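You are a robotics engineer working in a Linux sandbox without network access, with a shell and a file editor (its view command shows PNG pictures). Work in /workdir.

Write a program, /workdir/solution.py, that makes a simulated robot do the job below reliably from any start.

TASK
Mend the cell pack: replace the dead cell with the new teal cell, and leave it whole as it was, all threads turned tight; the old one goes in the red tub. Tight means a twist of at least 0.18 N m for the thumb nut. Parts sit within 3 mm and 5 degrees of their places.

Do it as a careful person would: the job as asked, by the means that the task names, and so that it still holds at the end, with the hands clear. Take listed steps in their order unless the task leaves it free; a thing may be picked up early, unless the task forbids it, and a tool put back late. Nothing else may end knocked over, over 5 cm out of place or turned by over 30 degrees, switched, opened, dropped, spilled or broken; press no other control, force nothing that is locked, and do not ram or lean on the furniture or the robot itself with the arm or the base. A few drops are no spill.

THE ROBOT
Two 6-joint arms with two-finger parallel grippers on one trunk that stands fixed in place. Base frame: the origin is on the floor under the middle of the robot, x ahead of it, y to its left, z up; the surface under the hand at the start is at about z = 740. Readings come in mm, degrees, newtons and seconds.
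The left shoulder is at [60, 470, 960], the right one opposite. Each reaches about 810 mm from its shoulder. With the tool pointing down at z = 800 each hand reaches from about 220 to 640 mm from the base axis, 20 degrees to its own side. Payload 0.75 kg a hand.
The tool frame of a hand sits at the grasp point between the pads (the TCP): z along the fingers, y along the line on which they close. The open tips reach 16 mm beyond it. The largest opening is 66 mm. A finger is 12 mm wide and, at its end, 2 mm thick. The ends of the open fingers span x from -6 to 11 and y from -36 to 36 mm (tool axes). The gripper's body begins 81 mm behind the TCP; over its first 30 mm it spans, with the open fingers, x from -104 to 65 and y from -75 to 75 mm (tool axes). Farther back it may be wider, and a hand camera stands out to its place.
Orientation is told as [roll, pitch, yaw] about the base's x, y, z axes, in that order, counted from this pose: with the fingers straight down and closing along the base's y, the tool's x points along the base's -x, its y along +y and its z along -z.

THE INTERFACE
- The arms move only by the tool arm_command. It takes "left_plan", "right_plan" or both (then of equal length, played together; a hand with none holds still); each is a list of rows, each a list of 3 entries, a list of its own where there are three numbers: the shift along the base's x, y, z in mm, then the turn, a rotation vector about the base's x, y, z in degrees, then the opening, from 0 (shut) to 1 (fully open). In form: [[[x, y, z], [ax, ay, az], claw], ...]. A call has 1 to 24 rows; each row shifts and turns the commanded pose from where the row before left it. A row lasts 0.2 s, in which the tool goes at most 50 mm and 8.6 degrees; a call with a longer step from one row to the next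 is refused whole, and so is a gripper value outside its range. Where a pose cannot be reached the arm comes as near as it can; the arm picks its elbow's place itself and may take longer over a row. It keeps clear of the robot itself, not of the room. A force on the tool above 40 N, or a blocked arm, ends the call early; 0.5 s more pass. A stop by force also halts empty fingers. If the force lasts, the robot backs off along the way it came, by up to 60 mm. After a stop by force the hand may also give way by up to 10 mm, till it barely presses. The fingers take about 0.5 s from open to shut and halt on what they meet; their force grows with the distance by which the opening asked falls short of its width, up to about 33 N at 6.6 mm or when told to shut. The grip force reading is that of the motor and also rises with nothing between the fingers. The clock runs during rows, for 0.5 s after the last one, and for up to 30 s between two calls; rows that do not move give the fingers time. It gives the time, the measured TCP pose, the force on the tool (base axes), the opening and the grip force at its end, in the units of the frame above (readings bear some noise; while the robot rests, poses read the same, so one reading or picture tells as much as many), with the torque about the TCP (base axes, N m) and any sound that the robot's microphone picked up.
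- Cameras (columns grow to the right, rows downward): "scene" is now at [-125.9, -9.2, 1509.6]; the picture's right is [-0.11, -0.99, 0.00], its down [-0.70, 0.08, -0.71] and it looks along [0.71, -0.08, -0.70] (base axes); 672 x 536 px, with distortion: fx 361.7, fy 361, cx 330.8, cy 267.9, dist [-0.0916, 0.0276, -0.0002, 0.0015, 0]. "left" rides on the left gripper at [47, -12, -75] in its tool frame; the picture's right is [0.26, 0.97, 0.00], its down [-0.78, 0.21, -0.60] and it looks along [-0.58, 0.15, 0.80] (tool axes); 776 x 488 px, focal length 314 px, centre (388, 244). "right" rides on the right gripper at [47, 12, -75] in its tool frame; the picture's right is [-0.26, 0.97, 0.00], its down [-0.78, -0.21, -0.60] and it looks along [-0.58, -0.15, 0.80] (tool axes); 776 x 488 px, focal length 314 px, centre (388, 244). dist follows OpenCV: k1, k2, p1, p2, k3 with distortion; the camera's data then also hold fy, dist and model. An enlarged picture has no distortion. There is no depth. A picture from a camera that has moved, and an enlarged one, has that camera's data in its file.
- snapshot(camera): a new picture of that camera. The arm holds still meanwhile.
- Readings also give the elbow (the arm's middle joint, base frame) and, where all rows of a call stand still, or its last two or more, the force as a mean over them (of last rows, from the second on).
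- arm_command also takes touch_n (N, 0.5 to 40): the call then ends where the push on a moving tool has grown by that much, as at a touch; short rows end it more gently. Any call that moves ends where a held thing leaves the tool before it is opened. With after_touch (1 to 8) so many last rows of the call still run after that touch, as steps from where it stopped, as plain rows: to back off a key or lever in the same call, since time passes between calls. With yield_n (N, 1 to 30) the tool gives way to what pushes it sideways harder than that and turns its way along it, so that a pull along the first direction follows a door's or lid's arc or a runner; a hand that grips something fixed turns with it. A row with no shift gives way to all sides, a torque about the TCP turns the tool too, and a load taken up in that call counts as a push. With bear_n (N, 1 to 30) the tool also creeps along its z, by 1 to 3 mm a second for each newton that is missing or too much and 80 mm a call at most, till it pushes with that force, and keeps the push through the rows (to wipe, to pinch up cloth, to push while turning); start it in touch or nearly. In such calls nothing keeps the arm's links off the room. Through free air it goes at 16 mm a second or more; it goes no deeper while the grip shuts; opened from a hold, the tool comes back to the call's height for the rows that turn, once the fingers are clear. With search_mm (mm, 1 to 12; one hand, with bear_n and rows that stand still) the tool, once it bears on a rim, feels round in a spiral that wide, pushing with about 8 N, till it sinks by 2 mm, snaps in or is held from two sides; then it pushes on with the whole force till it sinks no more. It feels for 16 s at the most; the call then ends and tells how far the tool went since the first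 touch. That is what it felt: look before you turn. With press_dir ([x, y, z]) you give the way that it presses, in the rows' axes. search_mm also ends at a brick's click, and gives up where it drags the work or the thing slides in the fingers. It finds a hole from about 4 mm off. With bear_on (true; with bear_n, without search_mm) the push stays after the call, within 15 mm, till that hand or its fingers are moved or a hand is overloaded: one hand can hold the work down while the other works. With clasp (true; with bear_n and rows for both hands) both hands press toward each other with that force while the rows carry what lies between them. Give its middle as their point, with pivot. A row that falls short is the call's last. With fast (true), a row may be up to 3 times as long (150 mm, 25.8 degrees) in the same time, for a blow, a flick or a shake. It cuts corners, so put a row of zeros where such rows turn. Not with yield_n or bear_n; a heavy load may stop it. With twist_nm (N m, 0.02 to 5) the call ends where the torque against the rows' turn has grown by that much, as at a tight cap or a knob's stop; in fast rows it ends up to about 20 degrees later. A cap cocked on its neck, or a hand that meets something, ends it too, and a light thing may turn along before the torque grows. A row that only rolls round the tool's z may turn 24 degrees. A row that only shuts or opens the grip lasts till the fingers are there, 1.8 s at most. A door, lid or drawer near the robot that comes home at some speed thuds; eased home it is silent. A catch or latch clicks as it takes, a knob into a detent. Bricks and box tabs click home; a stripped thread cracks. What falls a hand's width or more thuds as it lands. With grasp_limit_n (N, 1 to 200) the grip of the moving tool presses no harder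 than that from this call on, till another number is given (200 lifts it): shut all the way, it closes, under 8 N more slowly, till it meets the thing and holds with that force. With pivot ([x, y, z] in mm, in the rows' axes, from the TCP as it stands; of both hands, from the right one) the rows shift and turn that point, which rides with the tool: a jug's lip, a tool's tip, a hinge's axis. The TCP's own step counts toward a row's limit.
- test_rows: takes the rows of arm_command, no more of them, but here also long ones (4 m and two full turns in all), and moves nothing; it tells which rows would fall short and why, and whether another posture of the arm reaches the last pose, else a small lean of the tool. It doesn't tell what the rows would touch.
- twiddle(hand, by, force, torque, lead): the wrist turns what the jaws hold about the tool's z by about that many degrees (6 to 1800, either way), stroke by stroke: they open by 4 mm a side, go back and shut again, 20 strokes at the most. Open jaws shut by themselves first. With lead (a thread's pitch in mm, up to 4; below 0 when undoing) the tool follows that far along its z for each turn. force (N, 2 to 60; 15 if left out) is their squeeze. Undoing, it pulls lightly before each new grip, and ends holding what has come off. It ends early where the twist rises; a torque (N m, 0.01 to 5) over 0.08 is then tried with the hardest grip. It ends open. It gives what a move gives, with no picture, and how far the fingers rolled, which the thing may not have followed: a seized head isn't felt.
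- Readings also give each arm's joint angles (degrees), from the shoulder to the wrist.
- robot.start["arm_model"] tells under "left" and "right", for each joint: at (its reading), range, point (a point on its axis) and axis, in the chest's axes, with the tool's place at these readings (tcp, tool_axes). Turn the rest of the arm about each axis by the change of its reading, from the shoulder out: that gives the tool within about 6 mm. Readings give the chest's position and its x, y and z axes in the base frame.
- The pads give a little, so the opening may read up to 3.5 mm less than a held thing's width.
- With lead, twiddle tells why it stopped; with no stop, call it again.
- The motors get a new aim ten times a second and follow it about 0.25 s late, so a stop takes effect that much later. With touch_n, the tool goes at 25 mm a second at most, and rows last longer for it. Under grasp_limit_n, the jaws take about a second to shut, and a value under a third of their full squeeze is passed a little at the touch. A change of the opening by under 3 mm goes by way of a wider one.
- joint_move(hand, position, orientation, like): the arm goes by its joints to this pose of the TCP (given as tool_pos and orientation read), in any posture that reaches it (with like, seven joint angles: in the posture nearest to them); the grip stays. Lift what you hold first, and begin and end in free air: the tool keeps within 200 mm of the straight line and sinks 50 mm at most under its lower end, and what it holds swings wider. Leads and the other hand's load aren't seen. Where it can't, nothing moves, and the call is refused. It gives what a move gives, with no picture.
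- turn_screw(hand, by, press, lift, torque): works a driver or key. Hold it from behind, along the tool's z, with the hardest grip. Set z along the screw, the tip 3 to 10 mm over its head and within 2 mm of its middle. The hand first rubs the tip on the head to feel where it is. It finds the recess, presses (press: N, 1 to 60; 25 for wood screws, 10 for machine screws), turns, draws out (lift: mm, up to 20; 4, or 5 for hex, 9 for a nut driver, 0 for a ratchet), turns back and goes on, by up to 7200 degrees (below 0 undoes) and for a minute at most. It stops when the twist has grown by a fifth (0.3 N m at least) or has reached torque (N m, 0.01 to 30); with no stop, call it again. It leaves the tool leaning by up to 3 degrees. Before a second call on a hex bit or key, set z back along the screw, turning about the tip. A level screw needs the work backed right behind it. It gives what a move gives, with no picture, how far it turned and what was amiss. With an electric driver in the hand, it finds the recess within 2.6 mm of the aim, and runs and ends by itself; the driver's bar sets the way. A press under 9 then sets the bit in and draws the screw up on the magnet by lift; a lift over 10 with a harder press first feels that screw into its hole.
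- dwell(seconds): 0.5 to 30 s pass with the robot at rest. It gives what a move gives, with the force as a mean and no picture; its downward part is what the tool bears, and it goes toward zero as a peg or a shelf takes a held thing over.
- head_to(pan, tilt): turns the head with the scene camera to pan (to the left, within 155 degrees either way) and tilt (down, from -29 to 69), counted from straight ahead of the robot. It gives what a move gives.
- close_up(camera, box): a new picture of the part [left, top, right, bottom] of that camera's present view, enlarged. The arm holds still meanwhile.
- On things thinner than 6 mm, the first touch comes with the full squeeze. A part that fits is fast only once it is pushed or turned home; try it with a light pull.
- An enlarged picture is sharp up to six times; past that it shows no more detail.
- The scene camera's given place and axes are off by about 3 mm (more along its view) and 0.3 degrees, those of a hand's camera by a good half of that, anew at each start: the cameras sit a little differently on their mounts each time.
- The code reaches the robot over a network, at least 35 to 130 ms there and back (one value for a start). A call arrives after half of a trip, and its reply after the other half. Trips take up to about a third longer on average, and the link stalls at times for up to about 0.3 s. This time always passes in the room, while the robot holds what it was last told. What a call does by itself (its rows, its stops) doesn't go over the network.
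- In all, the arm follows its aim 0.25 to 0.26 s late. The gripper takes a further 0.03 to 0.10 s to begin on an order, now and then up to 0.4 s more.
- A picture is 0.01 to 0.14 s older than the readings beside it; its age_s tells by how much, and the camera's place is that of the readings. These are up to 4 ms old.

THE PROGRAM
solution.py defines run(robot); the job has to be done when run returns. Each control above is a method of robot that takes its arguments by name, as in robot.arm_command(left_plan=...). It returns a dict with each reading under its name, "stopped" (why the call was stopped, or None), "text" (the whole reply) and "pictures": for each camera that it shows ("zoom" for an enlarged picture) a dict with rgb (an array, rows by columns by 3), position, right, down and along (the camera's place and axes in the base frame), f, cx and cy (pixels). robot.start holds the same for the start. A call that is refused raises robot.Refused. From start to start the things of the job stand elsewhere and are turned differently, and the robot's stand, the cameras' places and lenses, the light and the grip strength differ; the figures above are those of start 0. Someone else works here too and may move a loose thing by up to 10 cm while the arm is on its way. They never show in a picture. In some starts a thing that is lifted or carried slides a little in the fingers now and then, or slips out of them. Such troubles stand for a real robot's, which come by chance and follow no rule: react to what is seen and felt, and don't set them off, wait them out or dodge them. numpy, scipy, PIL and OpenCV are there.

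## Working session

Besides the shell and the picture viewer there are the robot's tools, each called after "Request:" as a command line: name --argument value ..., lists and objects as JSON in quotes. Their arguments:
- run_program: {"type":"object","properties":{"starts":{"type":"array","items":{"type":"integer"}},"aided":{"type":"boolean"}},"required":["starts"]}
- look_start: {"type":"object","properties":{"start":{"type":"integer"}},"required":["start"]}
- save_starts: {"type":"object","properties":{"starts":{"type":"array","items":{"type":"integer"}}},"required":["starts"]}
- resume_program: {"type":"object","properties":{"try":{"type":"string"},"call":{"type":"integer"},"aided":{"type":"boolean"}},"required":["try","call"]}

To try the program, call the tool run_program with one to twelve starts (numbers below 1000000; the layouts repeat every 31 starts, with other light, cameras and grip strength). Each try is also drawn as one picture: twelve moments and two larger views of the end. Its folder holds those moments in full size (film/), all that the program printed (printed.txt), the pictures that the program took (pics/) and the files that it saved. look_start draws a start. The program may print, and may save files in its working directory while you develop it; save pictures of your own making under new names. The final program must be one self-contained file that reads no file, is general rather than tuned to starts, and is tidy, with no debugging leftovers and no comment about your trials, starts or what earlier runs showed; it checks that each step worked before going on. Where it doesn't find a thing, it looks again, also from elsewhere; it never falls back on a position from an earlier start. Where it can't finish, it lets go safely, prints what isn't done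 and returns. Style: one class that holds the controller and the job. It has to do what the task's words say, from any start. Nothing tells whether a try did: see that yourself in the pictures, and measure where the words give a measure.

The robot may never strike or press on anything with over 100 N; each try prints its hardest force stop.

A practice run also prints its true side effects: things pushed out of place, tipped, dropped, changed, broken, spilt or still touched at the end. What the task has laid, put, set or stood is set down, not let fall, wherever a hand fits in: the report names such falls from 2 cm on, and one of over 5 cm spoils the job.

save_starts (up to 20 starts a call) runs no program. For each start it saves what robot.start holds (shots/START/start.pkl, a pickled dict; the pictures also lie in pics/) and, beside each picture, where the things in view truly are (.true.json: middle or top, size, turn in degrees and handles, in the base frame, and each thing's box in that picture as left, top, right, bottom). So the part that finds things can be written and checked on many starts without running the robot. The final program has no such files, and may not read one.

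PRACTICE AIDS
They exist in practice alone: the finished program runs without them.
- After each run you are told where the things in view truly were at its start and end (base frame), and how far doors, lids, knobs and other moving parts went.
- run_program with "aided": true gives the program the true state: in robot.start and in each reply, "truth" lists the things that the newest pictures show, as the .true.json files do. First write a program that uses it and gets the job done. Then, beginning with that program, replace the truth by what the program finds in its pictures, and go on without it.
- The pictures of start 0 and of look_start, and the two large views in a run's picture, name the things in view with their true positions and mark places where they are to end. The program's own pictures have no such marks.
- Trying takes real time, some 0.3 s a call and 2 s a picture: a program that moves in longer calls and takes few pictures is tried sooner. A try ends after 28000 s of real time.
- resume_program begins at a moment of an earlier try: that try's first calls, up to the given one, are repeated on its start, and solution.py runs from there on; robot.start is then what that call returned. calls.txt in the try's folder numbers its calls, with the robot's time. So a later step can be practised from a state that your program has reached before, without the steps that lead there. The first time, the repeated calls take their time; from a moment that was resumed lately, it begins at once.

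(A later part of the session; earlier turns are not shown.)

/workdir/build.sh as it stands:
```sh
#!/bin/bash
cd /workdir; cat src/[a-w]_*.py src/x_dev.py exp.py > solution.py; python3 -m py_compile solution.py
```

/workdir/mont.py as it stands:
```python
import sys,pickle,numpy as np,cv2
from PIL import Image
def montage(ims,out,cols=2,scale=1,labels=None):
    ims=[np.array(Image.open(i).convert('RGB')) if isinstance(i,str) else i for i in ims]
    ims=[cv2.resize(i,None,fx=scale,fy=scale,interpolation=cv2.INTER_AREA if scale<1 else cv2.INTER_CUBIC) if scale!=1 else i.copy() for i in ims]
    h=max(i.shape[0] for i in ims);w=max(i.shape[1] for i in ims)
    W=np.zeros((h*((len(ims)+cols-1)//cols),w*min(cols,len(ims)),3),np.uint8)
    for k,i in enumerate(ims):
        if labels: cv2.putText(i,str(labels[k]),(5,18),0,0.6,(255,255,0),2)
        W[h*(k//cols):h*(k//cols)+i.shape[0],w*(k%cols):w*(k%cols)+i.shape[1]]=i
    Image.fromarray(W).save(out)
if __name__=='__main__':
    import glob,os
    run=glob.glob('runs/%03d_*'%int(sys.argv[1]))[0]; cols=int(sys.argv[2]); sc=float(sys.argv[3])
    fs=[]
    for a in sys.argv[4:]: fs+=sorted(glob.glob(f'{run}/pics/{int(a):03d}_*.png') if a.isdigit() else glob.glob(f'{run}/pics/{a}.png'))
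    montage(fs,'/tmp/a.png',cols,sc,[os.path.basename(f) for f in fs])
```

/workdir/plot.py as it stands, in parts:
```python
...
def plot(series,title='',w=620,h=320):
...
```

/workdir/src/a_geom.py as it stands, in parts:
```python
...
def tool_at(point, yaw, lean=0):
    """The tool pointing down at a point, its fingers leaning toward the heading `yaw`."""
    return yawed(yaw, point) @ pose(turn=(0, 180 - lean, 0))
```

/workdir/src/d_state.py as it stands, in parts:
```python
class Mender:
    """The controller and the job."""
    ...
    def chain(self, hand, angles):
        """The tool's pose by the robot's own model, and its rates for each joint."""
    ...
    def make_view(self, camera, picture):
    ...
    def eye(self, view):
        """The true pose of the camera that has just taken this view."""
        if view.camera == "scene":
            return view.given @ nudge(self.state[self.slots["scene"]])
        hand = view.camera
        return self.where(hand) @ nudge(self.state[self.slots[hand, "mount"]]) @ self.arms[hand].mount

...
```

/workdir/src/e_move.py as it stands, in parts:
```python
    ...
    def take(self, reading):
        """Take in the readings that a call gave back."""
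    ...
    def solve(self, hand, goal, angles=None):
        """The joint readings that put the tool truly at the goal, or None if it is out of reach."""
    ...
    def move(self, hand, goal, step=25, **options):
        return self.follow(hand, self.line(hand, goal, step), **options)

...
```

Request:
run_program --starts '[5]' --aided true

```text
start 5: the program ran to its end; ended at 482 s after 152 calls; force stops 0; side effects: none; picture: runs/012_start5/film.png
truly, at the start (base frame, mm): cell pack base middle [475.0, 215.0, 794.0], turned -106.0 degrees; teal cell middle [494.0, 278.0, 785.0], turned -106.0 degrees; teal cell middle [486.0, 253.0, 785.0], turned -106.0 degrees; teal cell middle [479.0, 228.0, 785.0], turned -106.0 degrees; teal cell middle [639.0, 115.0, 772.0], turned 174.0 degrees; teal cell middle [464.0, 178.0, 785.0], turned -106.0 degrees; teal cell middle [457.0, 153.0, 785.0], turned -106.0 degrees; cell spacer middle [475.0, 215.0, 805.0], turned -106.0 degrees; charge board middle [475.0, 216.0, 823.0], turned -106.0 degrees; pack cover middle [475.0, 215.0, 832.0], turned -106.0 degrees; thumb nut middle [502.0, 308.0, 844.0], turned -106.0 degrees; thumb nut middle [449.0, 123.0, 844.0], turned -106.0 degrees; dead cell middle [472.0, 203.0, 785.0], turned -106.0 degrees; red tub top [432.0, -28.0, 744.0], turned -90.0 degrees; reject tub middle [432.0, -28.0, 757.0], turned -90.0 degrees; cell holder middle [587.0, -28.0, 750.0], turned -90.0 degrees
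truly, at the end (base frame, mm): cell pack base middle [475.0, 215.0, 794.0], turned -106.0 degrees; teal cell middle [494.0, 278.0, 785.0], turned -106.0 degrees; teal cell middle [486.0, 253.0, 785.0], turned -106.0 degrees; teal cell middle [479.0, 228.0, 785.0], turned -106.0 degrees; teal cell middle [639.0, 115.0, 772.0], turned 174.0 degrees; teal cell middle [464.0, 178.0, 785.0], turned -106.0 degrees; teal cell middle [457.0, 153.0, 785.0], turned -106.0 degrees; cell spacer middle [475.0, 215.0, 805.0], turned -106.0 degrees; charge board middle [475.0, 216.0, 823.0], turned -106.0 degrees; pack cover middle [475.0, 215.0, 832.0], turned -106.0 degrees; thumb nut middle [502.0, 308.0, 844.0], turned -106.0 degrees; thumb nut middle [449.0, 123.0, 844.0], turned -106.0 degrees; dead cell middle [472.0, 203.0, 785.0], turned -106.0 degrees; red tub top [432.0, -28.0, 744.0], turned -90.0 degrees; turbine casing middle [412.0, 625.0, 762.0], turned 180.0 degrees; turbine cover middle [577.0, 615.0, 751.0], turned 0.0 degrees
[-0.02 -0.45  0.55  0.06 -0.79  0.01]
MARK end 152 t 481.5
cpu 6.043976468
```

```bash
cd /workdir && cat > off.py <<'EOF'
import pickle,glob,sys,numpy as np
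src=''.join(open(f).read() for f in sorted(glob.glob('/workdir/src/[a-w]_*.py')))
exec(src)
np.set_printoptions(precision=2,suppress=True,linewidth=200,sign=' ',floatmode='fixed')
def rundir(n,s='*'): return glob.glob('/workdir/runs/%03d_start%s'%(n,s))[0]
def load(run,call=None):
    fs=glob.glob(rundir(run)+'/state_%s.pkl'%(call or '*'))
    m=Mender.__new__(Mender); m.__dict__.update(pickle.load(open(max(fs,key=lambda f:int(f.split('_')[-1][:-4])),'rb'))); return m
def loadview(run,call):
    cam,p,d,truth=pickle.load(open(rundir(run)+'/views/%04d.pkl'%call,'rb')); p['rgb']=cv2.imdecode(p['rgb'],1)
    m=Mender.__new__(Mender); m.__dict__.update(d); v=m.make_view(cam,p); v.rgb=p['rgb']; m.tr=truth
    return m,v
EOF
cat > t8.py <<'EOF'
from off import *
m=load(12); D=pickle.load(open(rundir(12)+'/D.pkl','rb'))
def Phi(q):
    T,J=m.chain('left',q); B=inv(J); R=T[:3,:3]
    return np.hstack([np.eye(6),B[:,:3],np.diag(np.degrees(J[2])/400)[:,1:5],B[:,3:]@R])
for tags in (['dither1'],['dither2'],['dither3'],['dither1','dither2','dither3']):
    d=[x for x in D if x[0] in tags]
    E=np.array([x[2][-1]-x[3] for x in d]); print(tags,'mean',E.mean(0),'sd',E.std(0))
A=np.vstack([Phi(x[3]) for x in d])
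for n in (9,13,16):
    w=np.linalg.solve(A[:,:n].T@A[:,:n]+1e-3*np.eye(n),A[:,:n].T@E.ravel()); R=E-(A[:,:n]@w).reshape(-1,6); print(n,w); 
    for k in range(3): print('   ',d[k][0],R[k::3].std(0))
for tag in('far','down'):
    d=[x for x in D if x[0]==tag]
    E=np.array([x[2][-1]-x[3]-Phi(x[3])@w for x in d]); dq=np.array([x[2][-1]-x[2][-6 if len(x[2])>5 else 0] for x in d]); s=np.sign(dq)
    print(tag)
    for j in range(6):
        k=np.abs(dq[:,j])>0.5
        if k.sum()>3: print(j,k.sum(),(E*s)[k,j].mean().round(2),(E*s)[k,j].std().round(2))
for x in D[:45]:
    print(x[0][:7].ljust(7),'r %.0f'%norm(m.chain('left',x[3])[0][:2,3]-(60,470)),'J6 %4.0f'%x[3][5],x[2][-1]-x[3],np.sign(x[2][-1]-x[2][-4]).astype(int),x[4],x[5])
EOF
python3 t8.py
```

```text
['dither1'] mean [-0.11 -0.54 -0.17 -0.10 -0.42 -0.16] sd [ 0.15  0.33  0.34  0.35  0.38  0.24]
['dither2'] mean [-0.15 -0.70 -0.17  0.00 -0.53 -0.28] sd [ 0.21  0.29  0.36  0.42  0.34  0.30]
['dither3'] mean [-0.15 -0.57 -0.24  0.03 -0.40 -0.28] sd [ 0.14  0.37  0.41  0.36  0.40  0.27]
['dither1', 'dither2', 'dither3'] mean [-0.14 -0.60 -0.19 -0.02 -0.45 -0.24] sd [ 0.17  0.34  0.37  0.38  0.38  0.28]
9 [-0.04 -1.40 -0.51 -0.02  0.66 -0.14  1.69  0.49 -7.60]
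    dither2 [ 0.22  0.19  0.35  0.42  0.32  0.31]
    dither1 [ 0.16  0.31  0.32  0.35  0.32  0.27]
    dither3 [ 0.15  0.30  0.39  0.36  0.40  0.29]
13 [ -0.04   0.29   1.59  -0.01   0.20  -0.15   1.35   0.49  -4.16   1.28   2.66 -36.09  -7.71]
    dither2 [ 0.22  0.13  0.28  0.31  0.31  0.30]
    dither1 [ 0.16  0.31  0.31  0.26  0.34  0.26]
    dither3 [ 0.15  0.20  0.41  0.27  0.38  0.29]
16 [-0.04  0.01  0.78 -0.03 -0.05  0.01  0.86  0.59 -5.50  1.23  1.36 -3.41 -4.27  0.07  0.51  0.15]
    dither2 [ 0.09  0.11  0.21  0.12  0.23  0.16]
    dither1 [ 0.08  0.32  0.30  0.11  0.28  0.14]
    dither3 [ 0.08  0.20  0.31  0.09  0.24  0.13]
far
0 44 0.21 0.14
1 42 1.15 0.24
2 42 0.52 0.4
4 40 0.22 0.33
5 45 0.23 0.21
down
1 39 0.98 0.27
2 45 0.47 0.32
4 45 0.24 0.29
far     r 443 J6   76 [-0.30  0.20 -0.02  0.21 -1.31 -0.01] [-1  1 -1 -1 -1  1] [-12.5, -2.0, -1.1] [-0.06, 0.24, -0.01]
down    r 449 J6   76 [-0.31  0.11  1.04  0.20 -1.38 -0.12] [ 1  1  1  1 -1 -1] [1.7, 0.1, 4.7] [-0.05, 0.29, -0.01]
dither2 r 444 J6   77 [-0.29 -0.74  0.21  0.43 -1.09 -0.31] [-1 -1 -1 -1 -1 -1] [-8.4, -0.7, -2.8] [-0.05, -0.27, 0.01]
far     r 399 J6  -15 [ 0.20 -1.46 -0.54 -0.07 -0.07 -0.18] [ 1 -1 -1  1  1 -1] [-1.7, 0.9, -7.6] [-0.01, -0.23, 0.02]
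down    r 402 J6  -15 [ 0.08  0.32  0.77 -0.10 -1.09 -0.08] [-1  1  1 -1 -1  1] [1.6, -0.3, 5.2] [0.02, 0.27, 0.03]
dither1 r 399 J6  -15 [-0.09 -0.46  0.02  0.00 -0.71 -0.18] [ 1  1  1  1  1  1] [2.2, -0.2, 0.4] [-0.02, 0.28, -0.01]
far     r 454 J6    6 [ 0.21 -0.04  0.16  0.10 -0.85  0.23] [ 1  1 -1 -1  1  1] [-11.4, 8.9, -4.1] [-0.09, -0.19, -0.08]
down    r 457 J6    6 [-0.00  0.18  0.68  0.11 -0.75  0.01] [ 1  1  1 -1 -1 -1] [2.3, -1.1, 5.5] [0.12, 0.19, -0.04]
dither3 r 454 J6    7 [-0.12 -0.79  0.03  0.19 -0.53 -0.15] [-1 -1 -1 -1 -1 -1] [-1.9, 2.1, -2.7] [-0.17, -0.1, 0.0]
far     r 402 J6   -8 [-0.30 -1.47  0.05  0.14 -0.89 -0.37] [-1  1 -1  1  1 -1] [-2.3, -1.1, -5.9] [0.05, -0.23, 0.01]
down    r 406 J6   -8 [-0.21  0.48  0.53  0.08 -0.90 -0.26] [-1  1  1 -1 -1  1] [3.7, 0.1, 5.0] [0.04, 0.25, -0.03]
dither2 r 403 J6   -7 [-0.16 -0.60 -0.00 -0.08 -0.63 -0.45] [-1 -1 -1 -1 -1 -1] [-0.4, -1.7, -1.0] [0.07, 0.07, 0.0]
far     r 362 J6  -40 [ 0.39 -1.53  0.93 -0.21 -0.92 -0.12] [ 1 -1  1  1  1 -1] [11.2, -2.8, -1.9] [-0.03, -0.28, 0.01]
down    r 362 J6  -40 [ 0.17  0.61  0.71 -0.22 -1.11 -0.12] [-1  1  1 -1 -1  1] [3.3, 0.1, 5.4] [0.1, 0.22, -0.04]
dither1 r 359 J6  -41 [ 0.05 -0.36  0.25 -0.20 -0.84  0.17] [ 1  1  1  1  1  1] [2.8, -0.7, 0.0] [-0.01, 0.07, -0.03]
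far     r 499 J6   82 [-0.03  0.30 -0.68  0.37 -0.26  0.07] [ 1  1 -1 -1  1  1] [-17.1, 7.1, -4.3] [-0.08, -0.24, -0.04]
down    r 502 J6   82 [-0.09  0.19  0.54  0.34 -0.80 -0.03] [ 1  1  1  1 -1 -1] [3.5, -0.4, 4.8] [0.11, 0.21, -0.04]
dither3 r 500 J6   82 [-0.22 -0.81  0.22  0.33 -0.98 -0.44] [-1 -1 -1 -1 -1 -1] [-1.8, 0.4, 0.1] [0.1, 0.22, 0.01]
far     r 549 J6  -38 [-0.16  0.34 -0.77  0.05 -0.07 -0.47] [-1  1 -1  1  1 -1] [-24.7, 0.7, -5.7] [0.1, -0.26, 0.05]
down    r 549 J6  -38 [-0.12  0.18 -0.44  0.07 -0.23 -0.40] [-1  1  1 -1 -1  1] [9.6, -0.4, 4.5] [0.09, 0.26, 0.04]
dither2 r 546 J6  -38 [ 0.01 -0.83 -0.68 -0.11 -0.49 -0.24] [-1 -1 -1 -1 -1 -1] [-12.8, 0.3, -3.6] [-0.04, -0.24, -0.02]
far     r 368 J6  -65 [-0.01 -1.65  1.06 -0.24 -1.34 -0.36] [-1 -1  1  1 -1 -1] [12.9, 1.7, 0.9] [0.08, 0.05, -0.02]
down    r 367 J6  -65 [ 0.06  0.50  0.75 -0.28 -1.33 -0.25] [-1  1  1 -1 -1  1] [2.4, 0.4, 5.1] [0.02, 0.25, -0.03]
dither1 r 364 J6  -65 [-0.01 -0.19  0.11 -0.23 -1.07  0.05] [ 1  1  1  1  1  1] [3.5, 0.7, -0.2] [-0.07, 0.21, 0.03]
far     r 470 J6   71 [-0.10  0.15 -0.04  0.33 -0.84 -0.14] [ 1  1 -1 -1  1  1] [-15.1, -0.2, -3.5] [0.04, -0.27, -0.03]
down    r 473 J6   71 [-0.13  0.23  0.80  0.32 -1.26 -0.12] [ 1  1  1  1 -1 -1] [3.5, 0.3, 4.6] [0.03, 0.26, -0.07]
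dither3 r 471 J6   71 [-0.16 -0.85  0.41  0.34 -1.08 -0.49] [-1 -1 -1 -1 -1 -1] [-1.9, -0.5, -1.6] [0.05, -0.06, -0.02]
far     r 340 J6  -74 [ 0.39 -1.41  0.92 -0.26 -1.09 -0.03] [ 1 -1  1  1 -1 -1] [12.7, -2.1, -1.4] [0.0, -0.26, 0.02]
down    r 339 J6  -74 [ 0.26  0.60  0.71 -0.33 -1.35 -0.01] [-1  1  1 -1 -1  1] [1.7, 0.6, 5.5] [0.1, 0.22, -0.04]
dither2 r 337 J6  -75 [ 0.32 -0.24  0.31 -0.43 -1.08  0.19] [-1 -1 -1 -1 -1 -1] [-1.8, 0.6, -2.1] [-0.01, -0.19, 0.04]
far     r 474 J6  -41 [ 0.10  0.26 -0.34 -0.46 -0.56  0.27] [-1  1 -1 -1  1  1] [-16.1, -1.6, -2.5] [0.02, -0.24, 0.0]
down    r 477 J6  -41 [ 0.08  0.25  0.56 -0.45 -0.95  0.18] [-1  1  1 -1 -1  1] [3.4, 0.7, 5.1] [-0.04, 0.23, 0.0]
dither1 r 476 J6  -41 [ 0.02 -0.46  0.28 -0.34 -0.65 -0.21] [ 1  1  1  1  1  1] [-3.8, -0.4, -1.4] [0.07, -0.22, 0.0]
far     r 520 J6   43 [ 0.01 -0.06 -0.09  0.15 -0.67 -0.14] [ 1  1 -1 -1  1  1] [-19.6, 4.6, -3.8] [-0.14, -0.2, -0.04]
down    r 523 J6   43 [-0.05  0.07  0.68  0.14 -1.00 -0.13] [ 1  1  1  1 -1 -1] [2.1, -1.0, 4.6] [-0.05, 0.25, -0.04]
dither3 r 521 J6   43 [-0.09 -1.25  0.18  0.35 -0.59 -0.12] [-1 -1 -1 -1 -1 -1] [-3.1, 0.7, -2.4] [-0.13, -0.2, -0.04]
far     r 363 J6   49 [-0.36 -1.39  0.56  0.44 -1.03 -0.48] [-1 -1  1  1 -1  1] [12.9, -0.7, 0.9] [0.04, 0.25, 0.02]
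down    r 364 J6   49 [-0.32  0.63  0.58  0.40 -1.12 -0.47] [ 1  1  1  1 -1 -1] [1.9, 0.1, 4.9] [-0.02, 0.24, 0.0]
dither2 r 362 J6   49 [-0.28 -0.47  0.23  0.55 -0.88 -0.53] [-1 -1 -1 -1 -1 -1] [-0.3, 0.7, -1.4] [-0.07, -0.04, 0.0]
far     r 370 J6  -71 [ 0.11  0.51 -0.44 -0.32 -0.61 -0.22] [-1  1 -1  1  1 -1] [-10.9, -0.5, -1.5] [0.08, 0.01, -0.01]
down    r 375 J6  -71 [ 0.06  0.72  0.42 -0.36 -0.74 -0.18] [-1  1  1 -1 -1  1] [1.4, -0.3, 5.3] [0.06, 0.28, 0.02]
dither1 r 371 J6  -71 [ 0.09 -0.37  0.04 -0.53 -0.79  0.08] [ 1  1  1  1  1  1] [1.5, -0.4, 0.9] [0.02, 0.25, -0.01]
far     r 523 J6   -5 [-0.26  0.33 -0.84 -0.02 -0.18  0.00] [-1  1 -1 -1  1  1] [-21.1, -1.8, -5.5] [0.02, -0.23, 0.0]
down    r 526 J6   -5 [-0.26  0.11  0.64  0.01 -0.84 -0.00] [ 1  1  1 -1 -1  1] [4.5, -0.5, 5.1] [-0.03, 0.26, -0.03]
dither3 r 525 J6   -4 [-0.15 -1.05 -0.40  0.05  0.05 -0.35] [-1 -1 -1 -1 -1 -1] [7.0, 1.4, -0.4] [0.09, -0.22, 0.01]
```

```bash
cd /workdir && cat plot.py | head -30; cat > t8.py <<'EOF'
from off import *
m=load(12); D=pickle.load(open(rundir(12)+'/D.pkl','rb'))
E=[];TAU=[]
for x in D:
    T,J=m.chain('left',x[3]); tau=np.degrees(J[:3]).T@np.array(x[4])/1000+J[3:].T@np.array(x[5]); e=x[2][-1]-x[3]
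    E.append(e);TAU.append(tau)
E=np.array(E);TAU=np.array(TAU)
for x,e,t in list(zip(D,E,TAU))[:60]:
    print(x[0][:7].ljust(7),'r %.0f'%norm(m.chain('left',x[3])[0][:2,3]-(60,470)),'J6 %4.0f'%x[3][5],e,t)
EOF
python3 t8.py
```

```text
import numpy as np,cv2
from mont import montage
def plot(series,title='',w=620,h=320):
    im=np.full((h,w,3),255,np.uint8); cols=[(200,0,0),(0,120,0),(0,0,220),(150,0,150),(0,150,150),(0,0,0)]
    series=[(np.arange(len(s)),s) if not isinstance(s,tuple) else s for s in series]
    X=np.concatenate([s[0] for s in series]);Y=np.concatenate([s[1] for s in series]);x0,x1,y0,y1=X.min(),X.max()+1e-9,Y.min(),Y.max()+1e-9
    f=lambda x,y:(int(50+(x-x0)/(x1-x0)*(w-60)),int(h-20-(y-y0)/(y1-y0)*(h-40)))
    for y in np.linspace(y0,y1,7): cv2.line(im,f(x0,y),f(x1,y),(225,225,225));cv2.putText(im,'%.2f'%y,(0,f(x0,y)[1]),0,.4,(0,0,0))
    for x in np.linspace(x0,x1,6): cv2.putText(im,'%.1f'%x,(f(x,y0)[0]-25,h-3),0,.4,(0,0,0))
    for s,c in zip(series,cols):
        P=[f(*p) for p in zip(*s[:2])]
        if len(s)<3: cv2.polylines(im,[np.array(P)],False,c)
        for p in P: cv2.circle(im,p,2,c,-1)
    cv2.putText(im,title,(60,14),0,.5,(0,0,0)); return im
far     r 443 J6   76 [-0.30  0.20 -0.02  0.21 -1.31 -0.01] [ 0.16  1.11  4.22  0.10  2.77 -0.01]
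down    r 449 J6   76 [-0.31  0.11  1.04  0.20 -1.38 -0.12] [ 0.07 -1.92 -1.54  0.03 -0.04 -0.01]
dither2 r 444 J6   77 [-0.29 -0.74  0.21  0.43 -1.09 -0.31] [-0.20  1.58  3.20  0.02  1.40  0.01]
far     r 399 J6  -15 [ 0.20 -1.46 -0.54 -0.07 -0.07 -0.18] [-0.18  2.81  2.44 -0.13  0.10  0.02]
down    r 402 J6  -15 [ 0.08  0.32  0.77 -0.10 -1.09 -0.08] [-0.09 -1.86 -1.69  0.04 -0.06  0.03]
dither1 r 399 J6  -15 [-0.09 -0.46  0.02  0.00 -0.71 -0.18] [-0.16  0.04 -0.52  0.01 -0.17 -0.01]
far     r 454 J6    6 [ 0.21 -0.04  0.16  0.10 -0.85  0.23] [-0.43  1.57  4.65 -0.26  2.66 -0.08]
down    r 457 J6    6 [-0.00  0.18  0.68  0.11 -0.75  0.01] [-0.13 -2.35 -2.07 -0.08 -0.28 -0.04]
dither3 r 454 J6    7 [-0.12 -0.79  0.03  0.19 -0.53 -0.15] [-0.31  1.15  1.38 -0.05  0.36 -0.00]
far     r 402 J6   -8 [-0.30 -1.47  0.05  0.14 -0.89 -0.37] [ 0.43  2.22  2.08  0.17  0.18  0.01]
down    r 406 J6   -8 [-0.21  0.48  0.53  0.08 -0.90 -0.26] [-0.00 -1.97 -2.32 -0.07 -0.49 -0.03]
dither2 r 403 J6   -7 [-0.16 -0.60 -0.00 -0.08 -0.63 -0.45] [ 0.68  0.50  0.47  0.24  0.15  0.00]
far     r 362 J6  -40 [ 0.39 -1.53  0.93 -0.21 -0.92 -0.12] [-0.20  0.03 -3.50 -0.13 -2.59  0.01]
down    r 362 J6  -40 [ 0.17  0.61  0.71 -0.22 -1.11 -0.12] [-0.34 -1.89 -2.26 -0.23 -0.39 -0.04]
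dither1 r 359 J6  -41 [ 0.05 -0.36  0.25 -0.20 -0.84  0.17] [-0.02 -0.12 -0.95 -0.01 -0.51 -0.03]
far     r 499 J6   82 [-0.03  0.30 -0.68  0.37 -0.26  0.07] [-0.01  2.11  5.45 -0.02  3.43 -0.04]
down    r 502 J6   82 [-0.09  0.19  0.54  0.34 -0.80 -0.03] [-0.44 -2.32 -2.06 -0.22 -0.44 -0.04]
dither3 r 500 J6   82 [-0.22 -0.81  0.22  0.33 -0.98 -0.44] [ 0.15  0.29  0.70  0.06  0.60  0.01]
far     r 549 J6  -38 [-0.16  0.34 -0.77  0.05 -0.07 -0.47] [ 0.16  3.07  5.97 -0.03  4.67  0.05]
down    r 549 J6  -38 [-0.12  0.18 -0.44  0.07 -0.23 -0.40] [-0.05 -2.62 -3.17 -0.08 -1.65  0.04]
dither2 r 546 J6  -38 [ 0.01 -0.83 -0.68 -0.11 -0.49 -0.24] [ 0.15  2.41  3.68  0.07  2.29 -0.02]
far     r 368 J6  -65 [-0.01 -1.65  1.06 -0.24 -1.34 -0.36] [ 0.10 -0.48 -4.18 -0.04 -2.55 -0.02]
down    r 367 J6  -65 [ 0.06  0.50  0.75 -0.28 -1.33 -0.25] [ 0.02 -1.72 -1.94 -0.07 -0.24 -0.03]
dither1 r 364 J6  -65 [-0.01 -0.19  0.11 -0.23 -1.07  0.05] [-0.09  0.13 -0.92  0.02 -0.49  0.03]
far     r 470 J6   71 [-0.10  0.15 -0.04  0.33 -0.84 -0.14] [ 0.13  1.41  4.55  0.01  2.74 -0.03]
down    r 473 J6   71 [-0.13  0.23  0.80  0.32 -1.26 -0.12] [-0.07 -2.03 -2.04 -0.11 -0.43 -0.07]
dither3 r 471 J6   71 [-0.16 -0.85  0.41  0.34 -1.08 -0.49] [ 0.26  0.78  0.93  0.05  0.31 -0.02]
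far     r 340 J6  -74 [ 0.39 -1.41  0.92 -0.26 -1.09 -0.03] [-0.14  0.01 -3.92 -0.09 -2.83  0.02]
down    r 339 J6  -74 [ 0.26  0.60  0.71 -0.33 -1.35 -0.01] [-0.27 -1.69 -1.75 -0.22 -0.07 -0.04]
dither2 r 337 J6  -75 [ 0.32 -0.24  0.31 -0.43 -1.08  0.19] [-0.12  0.61  1.00 -0.05  0.18  0.04]
far     r 474 J6  -41 [ 0.10  0.26 -0.34 -0.46 -0.56  0.27] [ 0.32  1.01  4.55  0.11  2.98 -0.00]
down    r 477 J6  -41 [ 0.08  0.25  0.56 -0.45 -0.95  0.18] [-0.24 -2.32 -2.19 -0.06 -0.45  0.00]
dither1 r 476 J6  -41 [ 0.02 -0.46  0.28 -0.34 -0.65 -0.21] [ 0.09  0.60  1.25 -0.02  0.53 -0.00]
far     r 520 J6   43 [ 0.01 -0.06 -0.09  0.15 -0.67 -0.14] [-0.18  1.96  5.30  0.01  3.78 -0.04]
down    r 523 J6   43 [-0.05  0.07  0.68  0.14 -1.00 -0.13] [ 0.32 -2.26 -1.68  0.20 -0.21 -0.04]
dither3 r 521 J6   43 [-0.09 -1.25  0.18  0.35 -0.59 -0.12] [ 0.02  1.20  1.28  0.07  0.40 -0.04]
far     r 363 J6   49 [-0.36 -1.39  0.56  0.44 -1.03 -0.48] [ 0.38 -0.14 -3.84  0.15 -2.32  0.02]
down    r 364 J6   49 [-0.32  0.63  0.58  0.40 -1.12 -0.47] [-0.02 -1.59 -1.72 -0.00 -0.14 -0.00]
dither2 r 362 J6   49 [-0.28 -0.47  0.23  0.55 -0.88 -0.53] [-0.26  0.48  0.43 -0.06  0.01 -0.00]
far     r 370 J6  -71 [ 0.11  0.51 -0.44 -0.32 -0.61 -0.22] [ 0.12  0.86  3.88 -0.03  2.18 -0.01]
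down    r 375 J6  -71 [ 0.06  0.72  0.42 -0.36 -0.74 -0.18] [ 0.10 -1.79 -1.60  0.02 -0.01  0.02]
dither1 r 371 J6  -71 [ 0.09 -0.37  0.04 -0.53 -0.79  0.08] [ 0.17 -0.18 -0.50  0.05 -0.04 -0.01]
far     r 523 J6   -5 [-0.26  0.33 -0.84 -0.02 -0.18  0.00] [ 0.27  2.41  5.54  0.09  3.98  0.00]
down    r 526 J6   -5 [-0.26  0.11  0.64  0.01 -0.84 -0.00] [ 0.44 -2.50 -2.25  0.17 -0.63 -0.03]
dither3 r 525 J6   -4 [-0.15 -1.05 -0.40  0.05  0.05 -0.35] [-0.51 -0.26 -1.76 -0.26 -1.64  0.01]
far     r 394 J6   38 [-0.13 -1.61  0.44  0.25 -0.42 -0.18] [ 0.12  0.05 -3.59  0.03 -2.74 -0.05]
down    r 393 J6   38 [-0.23  0.60  0.41  0.26 -0.81 -0.25] [-0.10 -1.59 -1.42  0.02  0.00 -0.01]
dither2 r 390 J6   38 [-0.35 -0.55 -0.04  0.39 -0.58 -0.59] [ 0.30  0.54  0.92  0.17  0.36  0.02]
far     r 519 J6   24 [-0.51  0.51 -1.32  0.50  0.44 -0.58] [ 0.34  1.82  5.09  0.13  3.49  0.04]
down    r 521 J6   24 [-0.39  0.32  0.09  0.41 -0.44 -0.49] [ 0.31 -2.39 -1.90  0.09 -0.34  0.03]
dither1 r 518 J6   24 [-0.21 -1.34 -0.28  0.28 -0.22 -0.38] [ 0.06  0.74  0.03 -0.01 -0.38  0.02]
far     r 512 J6   -3 [-0.35  0.11 -0.98  0.13  0.19 -0.25] [ 0.56  2.27  5.00  0.19  3.19  0.02]
down    r 514 J6   -3 [-0.28  0.56 -0.47  0.09  0.09 -0.17] [ 0.63 -2.51 -2.21  0.17 -0.51  0.01]
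dither3 r 510 J6   -3 [-0.11 -0.59 -0.91  0.12  0.10 -0.18] [ 0.00  0.69  0.94 -0.06  0.58 -0.05]
far     r 533 J6  -81 [ 0.23  0.09 -0.57 -0.33 -0.17 -0.28] [-0.37  1.89  4.56 -0.15  3.41  0.02]
down    r 535 J6  -81 [ 0.20 -0.02  0.49 -0.45 -0.71  0.03] [-0.05 -2.34 -1.93 -0.08 -0.45  0.01]
dither2 r 533 J6  -81 [ 0.17 -1.25  0.08 -0.52 -0.63  0.02] [-0.44 -0.46 -1.24 -0.12 -0.80  0.03]
far     r 484 J6   66 [-0.54 -2.56  0.06  0.38 -0.37 -0.14] [ 0.60  2.09  0.09  0.35 -1.16  0.01]
down    r 484 J6   66 [-0.50 -1.24  0.37  0.44 -0.57 -0.31] [ 0.22 -1.21 -3.45  0.14 -2.03 -0.03]
dither1 r 483 J6   66 [-0.28 -0.58 -0.08  0.49 -0.45 -0.40] [-0.14  0.68  1.81 -0.01  0.93  0.01]
```

```bash
cd /workdir && cat > t8.py <<'EOF'
from off import *
from plot import *
m=load(12); D=pickle.load(open(rundir(12)+'/D.pkl','rb'))
E=[];TAU=[];Q=[]
for x in D:
    T,J=m.chain('left',x[3]); Jv=np.degrees(J[:3])+np.cross(J[3:].T,-199.7*T[:3,2]).T
    tau=Jv.T@np.array(x[4])/1000+J[3:].T@np.array(x[5]); e=x[2][-1]-x[3]
    E.append(e);TAU.append(-tau);Q.append(x[3])
E=np.array(E);TAU=np.array(TAU);Q=np.array(Q)
def Phi(q,t):
    T,J=m.chain('left',q); B=inv(J); R=T[:3,:3]
    return np.hstack([np.diag(t),np.eye(6),B[:,:3],B[:,3:]@R,np.diag(np.degrees(J[2])/400)[:,1:3],B[:,:3]@R])
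A=np.vstack([Phi(q,t) for q,t in zip(Q,TAU)])
for n in (12,15,18,20,23):
    w=np.linalg.solve(A[:,:n].T@A[:,:n]+1e-3*np.eye(n),A[:,:n].T@E.ravel()); R=E-(A[:,:n]@w).reshape(-1,6); print(n,w,R.std(0))
montage([plot([(TAU[:,j],R[:,j]+w[j]*TAU[:,j],0)],'J%d'%(j+1),420,280) for j in range(6)]+[plot([R[:,j]],'res J%d'%(j+1),420,280) for j in range(6)],'/tmp/a.png',3)
EOF
python3 t8.py
```

```text
12 [ 0.32  0.47  0.31 -0.53  0.71  2.62 -0.13 -0.37 -0.09 -0.03 -0.46 -0.25] [ 0.22  0.31  0.42  0.36  0.39  0.27]
15 [ 0.38  0.47  0.30 -0.53  0.70  2.61 -0.04 -0.96  0.07 -0.03 -0.03 -0.17  2.01  0.29 -3.76] [ 0.24  0.29  0.38  0.36  0.36  0.28]
18 [ 0.33  0.48  0.30  0.48  0.62  3.80 -0.04 -1.15  0.10 -0.04 -0.20  0.18  1.47  0.38 -5.03  0.06  0.46  0.33] [ 0.16  0.27  0.34  0.13  0.30  0.22]
20 [ 0.32  0.52  0.28  0.48  0.59  3.82 -0.06  0.92  0.05 -0.03 -0.84  0.06  1.30  0.27 -1.22  0.05  0.45  0.24  1.66 -0.63] [ 0.16  0.21  0.33  0.13  0.30  0.22]
23 [ 0.33  0.50  0.30  0.48  0.61  3.80 -0.05  0.81 -0.11 -0.02 -0.81 -0.09  1.56  0.29  9.48  0.04  0.46  0.09  1.58 -0.85  0.10  0.05 10.92] [ 0.17  0.20  0.32  0.14  0.30  0.22]
```

View /tmp/a.png

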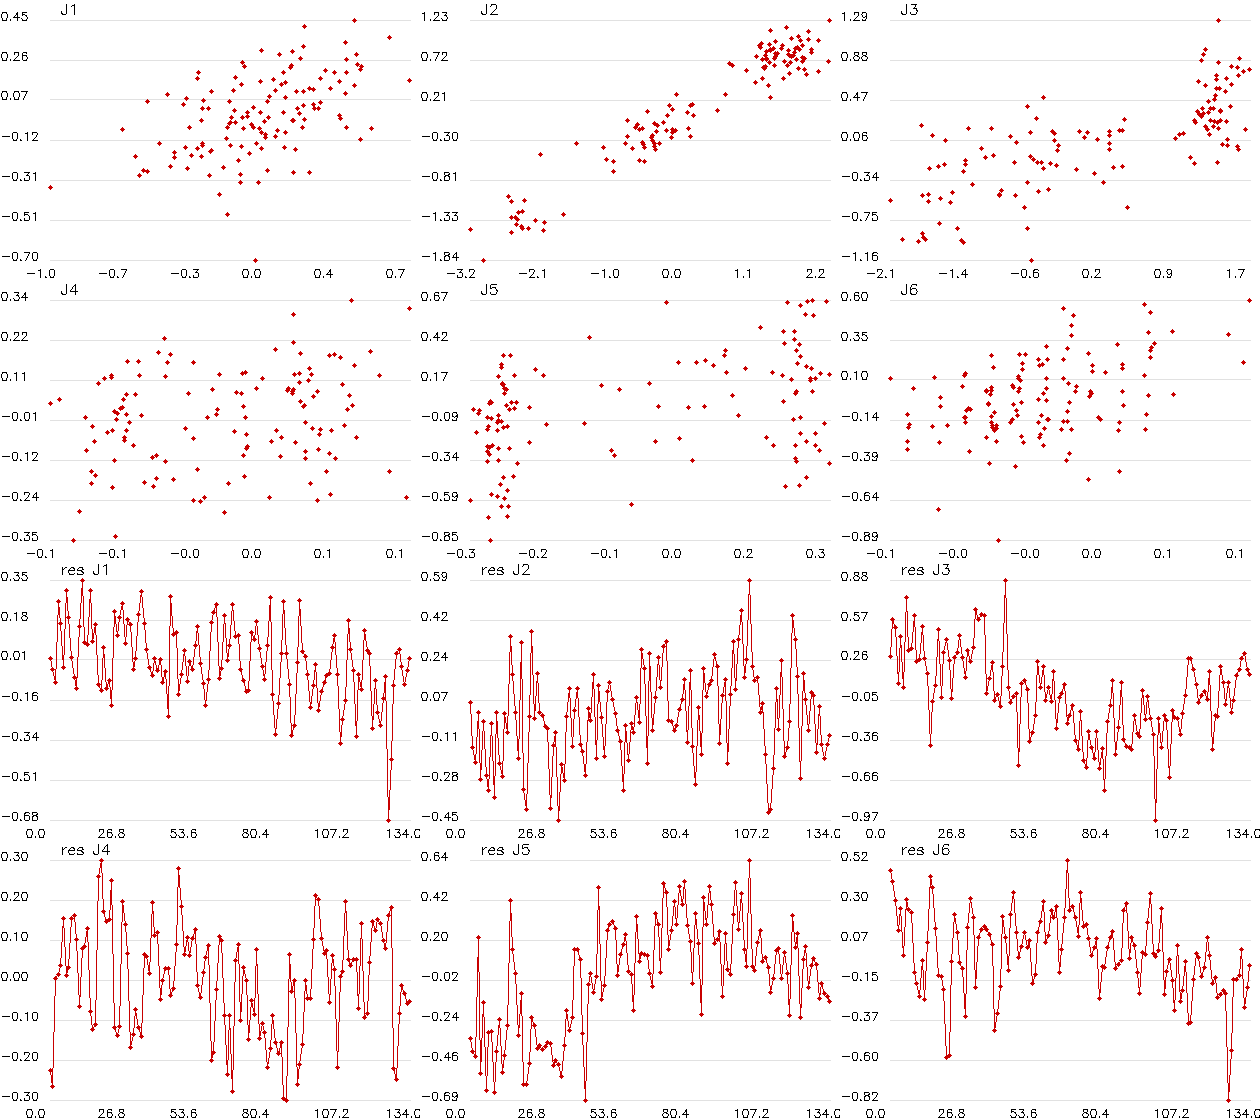

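```bash
cd /workdir && cat > exp.py <<'EOF'
RESUME=('010_start5',48)
def experiment(m):
    h='left'; a=m.arms[h]
    m.move(h,tool_at((520,470,950),0))
    def raw(rows):
        r=m.take(m.robot.arm_command(left_plan=[[list(map(float,x[:3])),list(map(float,x[3:])),1.0] for x in rows])); return r
    Z=[0]*6
    for name,st,n in (('y',[0,.23,0,0,0,0],20),('roll',[0,0,0,.07,0,0],16),('yaw',[0,0,0,0,0,.07],16)):
        raw([np.array(st)*20,Z])
        for i in range(n):
            r=raw([st]); print(name,i,r['left_tool_pos'],r['left_orientation'],a.angles,r['left_contact_force'],r['left_moment'])
    for i in range(12):
        r=raw([[0,-6,0,-1,0,-1],[0,6.23,0,1,0,1],Z]); print('outback',i,r['left_tool_pos'],r['left_orientation'],a.angles)
    for i in range(12):
        r=raw([[0,-6,0,-1,0,-1],Z,Z,[0,6.23,0,1,0,1],Z]); print('outback2',i,r['left_tool_pos'],r['left_orientation'],a.angles)
    for i in range(4):
        r=raw([[0,.04,0,0,0,0]]*23+[[0,3,0,0,0,0]]); print('tiny',i,r['left_tool_pos'],r['left_orientation'],a.angles)
EOF
./build.sh
```

```text
(no output)
```

Request:
resume_program --try "010_start5" --call 48 --aided true

```text
start 5: the program ran to its end; ended at 164 s after 84 calls; force stops 0; side effects: none; picture: runs/013_start5/film.png
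truly, at the start (base frame, mm): cell pack base middle [475.0, 215.0, 794.0], turned -106.0 degrees; teal cell middle [494.0, 278.0, 785.0], turned -106.0 degrees; teal cell middle [486.0, 253.0, 785.0], turned -106.0 degrees; teal cell middle [479.0, 228.0, 785.0], turned -106.0 degrees; teal cell middle [639.0, 115.0, 772.0], turned 174.0 degrees; teal cell middle [464.0, 178.0, 785.0], turned -106.0 degrees; teal cell middle [457.0, 153.0, 785.0], turned -106.0 degrees; cell spacer middle [475.0, 215.0, 805.0], turned -106.0 degrees; charge board middle [475.0, 216.0, 823.0], turned -106.0 degrees; pack cover middle [475.0, 215.0, 832.0], turned -106.0 degrees; thumb nut middle [502.0, 308.0, 844.0], turned -106.0 degrees; thumb nut middle [449.0, 123.0, 844.0], turned -106.0 degrees; dead cell middle [472.0, 203.0, 785.0], turned -106.0 degrees; red tub top [432.0, -28.0, 744.0], turned -90.0 degrees; reject tub middle [432.0, -28.0, 757.0], turned -90.0 degrees; cell holder middle [587.0, -28.0, 750.0], turned -90.0 degrees
truly, at the end (base frame, mm): cell pack base middle [475.0, 215.0, 794.0], turned -106.0 degrees; teal cell middle [494.0, 278.0, 785.0], turned -106.0 degrees; teal cell middle [486.0, 253.0, 785.0], turned -106.0 degrees; teal cell middle [479.0, 228.0, 785.0], turned -106.0 degrees; teal cell middle [639.0, 115.0, 772.0], turned 174.0 degrees; teal cell middle [464.0, 178.0, 785.0], turned -106.0 degrees; teal cell middle [457.0, 153.0, 785.0], turned -106.0 degrees; cell spacer middle [475.0, 215.0, 805.0], turned -106.0 degrees; charge board middle [475.0, 216.0, 823.0], turned -106.0 degrees; pack cover middle [475.0, 215.0, 832.0], turned -106.0 degrees; thumb nut middle [502.0, 308.0, 844.0], turned -106.0 degrees; thumb nut middle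 [449.0, 123.0, 844.0], turned -106.0 degrees; dead cell middle [472.0, 203.0, 785.0], turned -106.0 degrees; red tub top [432.0, -28.0, 744.0], turned -90.0 degrees; turbine cover middle [577.0, 615.0, 751.0], turned 0.0 degrees; turbine casing middle [412.0, 625.0, 762.0], turned 180.0 degrees
ck 0 [521.7, 475.5, 949.0] [-4.5, -0.6, 4.7] [-2.62 21.83 81.3   4.61 76.22  0.92]
outback 1 [521.4, 476.4, 949.0] [-4.1, -0.5, 4.9] [-2.57 21.83 81.28  4.2  76.31  1.3 ]
outback 2 [522.2, 475.9, 948.9] [-4.3, -0.7, 4.7] [-2.58 21.85 81.27  4.39 76.1   1.06]
outback 3 [521.7, 475.6, 948.8] [-4.4, -0.5, 4.8] [-2.59 21.88 81.26  4.5  76.28  1.1 ]
outback 4 [521.9, 475.8, 948.8] [-4.3, -0.6, 4.8] [-2.57 21.87 81.27  4.41 76.19  1.11]
outback 5 [522.3, 476.4, 948.5] [-4.4, -0.7, 4.8] [-2.68 21.88 81.31  4.5  76.02  0.99]
outback 6 [520.9, 476.6, 948.4] [-4.3, -0.3, 4.7] [-2.68 21.87 81.34  4.4  76.39  0.97]
outback 7 [521.1, 477.4, 948.3] [-4.1, -0.5, 4.9] [-2.69 21.83 81.41  4.21 76.22  1.13]
outback 8 [521.1, 477.0, 948.3] [-4.3, -0.5, 4.9] [-2.72 21.83 81.42  4.39 76.22  1.09]
outback 9 [521.2, 477.1, 948.3] [-4.3, -0.5, 4.9] [-2.73 21.84 81.4   4.39 76.21  1.09]
outback 10 [522.1, 476.9, 948.5] [-4.4, -0.6, 4.9] [-2.75 21.88 81.32  4.52 76.08  1.01]
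outback 11 [521.4, 477.1, 948.4] [-4.5, -0.4, 4.9] [-2.82 21.87 81.36  4.61 76.23  0.92]
outback2 0 [520.8, 477.3, 948.3] [-4.2, -0.3, 4.6] [-2.72 21.89 81.32  4.29 76.43  0.87]
outback2 1 [521.3, 477.4, 948.3] [-4.3, -0.4, 4.6] [-2.77 21.91 81.3   4.4  76.32  0.77]
outback2 2 [521.3, 477.5, 948.2] [-4.4, -0.5, 4.6] [-2.83 21.89 81.36  4.51 76.23  0.63]
outback2 3 [521.3, 479.0, 948.4] [-4.4, -0.5, 4.7] [-3.03 21.85 81.38  4.54 76.22  0.57]
outback2 4 [521.4, 478.7, 948.3] [-4.5, -0.5, 4.7] [-3.02 21.87 81.37  4.61 76.2   0.52]
outback2 5 [521.1, 478.9, 948.1] [-4.1, -0.5, 4.7] [-2.88 21.86 81.41  4.22 76.21  0.73]
outback2 6 [520.8, 478.7, 948.1] [-4.2, -0.3, 4.7] [-2.9  21.9  81.35  4.31 76.38  0.72]
outback2 7 [521.2, 479.6, 948.1] [-4.3, -0.4, 4.7] [-3.07 21.91 81.35  4.47 76.28  0.51]
outback2 8 [521.4, 479.5, 948.0] [-4.4, -0.5, 4.8] [-3.1  21.9  81.38  4.57 76.18  0.53]
outback2 9 [520.7, 480.1, 948.1] [-4.5, -0.2, 4.9] [-3.22 21.91 81.36  4.66 76.42  0.52]
outback2 10 [521.3, 479.6, 947.9] [-4.2, -0.5, 4.7] [-3.   21.9  81.39  4.31 76.18  0.61]
outback2 11 [521.4, 479.7, 948.0] [-4.3, -0.5, 4.7] [-3.06 21.9  81.37  4.42 76.18  0.52]
tiny 0 [521.1, 483.5, 947.7] [-4.3, -0.5, 5.0] [-3.53 21.89 81.44  4.4  76.14  0.39]
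tiny 1 [521.1, 486.8, 947.9] [-4.3, -0.5, 5.0] [-3.94 21.91 81.38  4.39 76.2  -0.02]
tiny 2 [521.5, 488.9, 948.1] [-4.3, -0.6, 5.0] [-4.2  21.94 81.29  4.41 76.18 -0.3 ]
tiny 3 [520.9, 492.5, 947.7] [-4.2, -0.6, 5.0] [-4.63 21.94 81.38  4.35 76.19 -0.71]
MARK end 132 t 164.2
cpu 0.775475653
```

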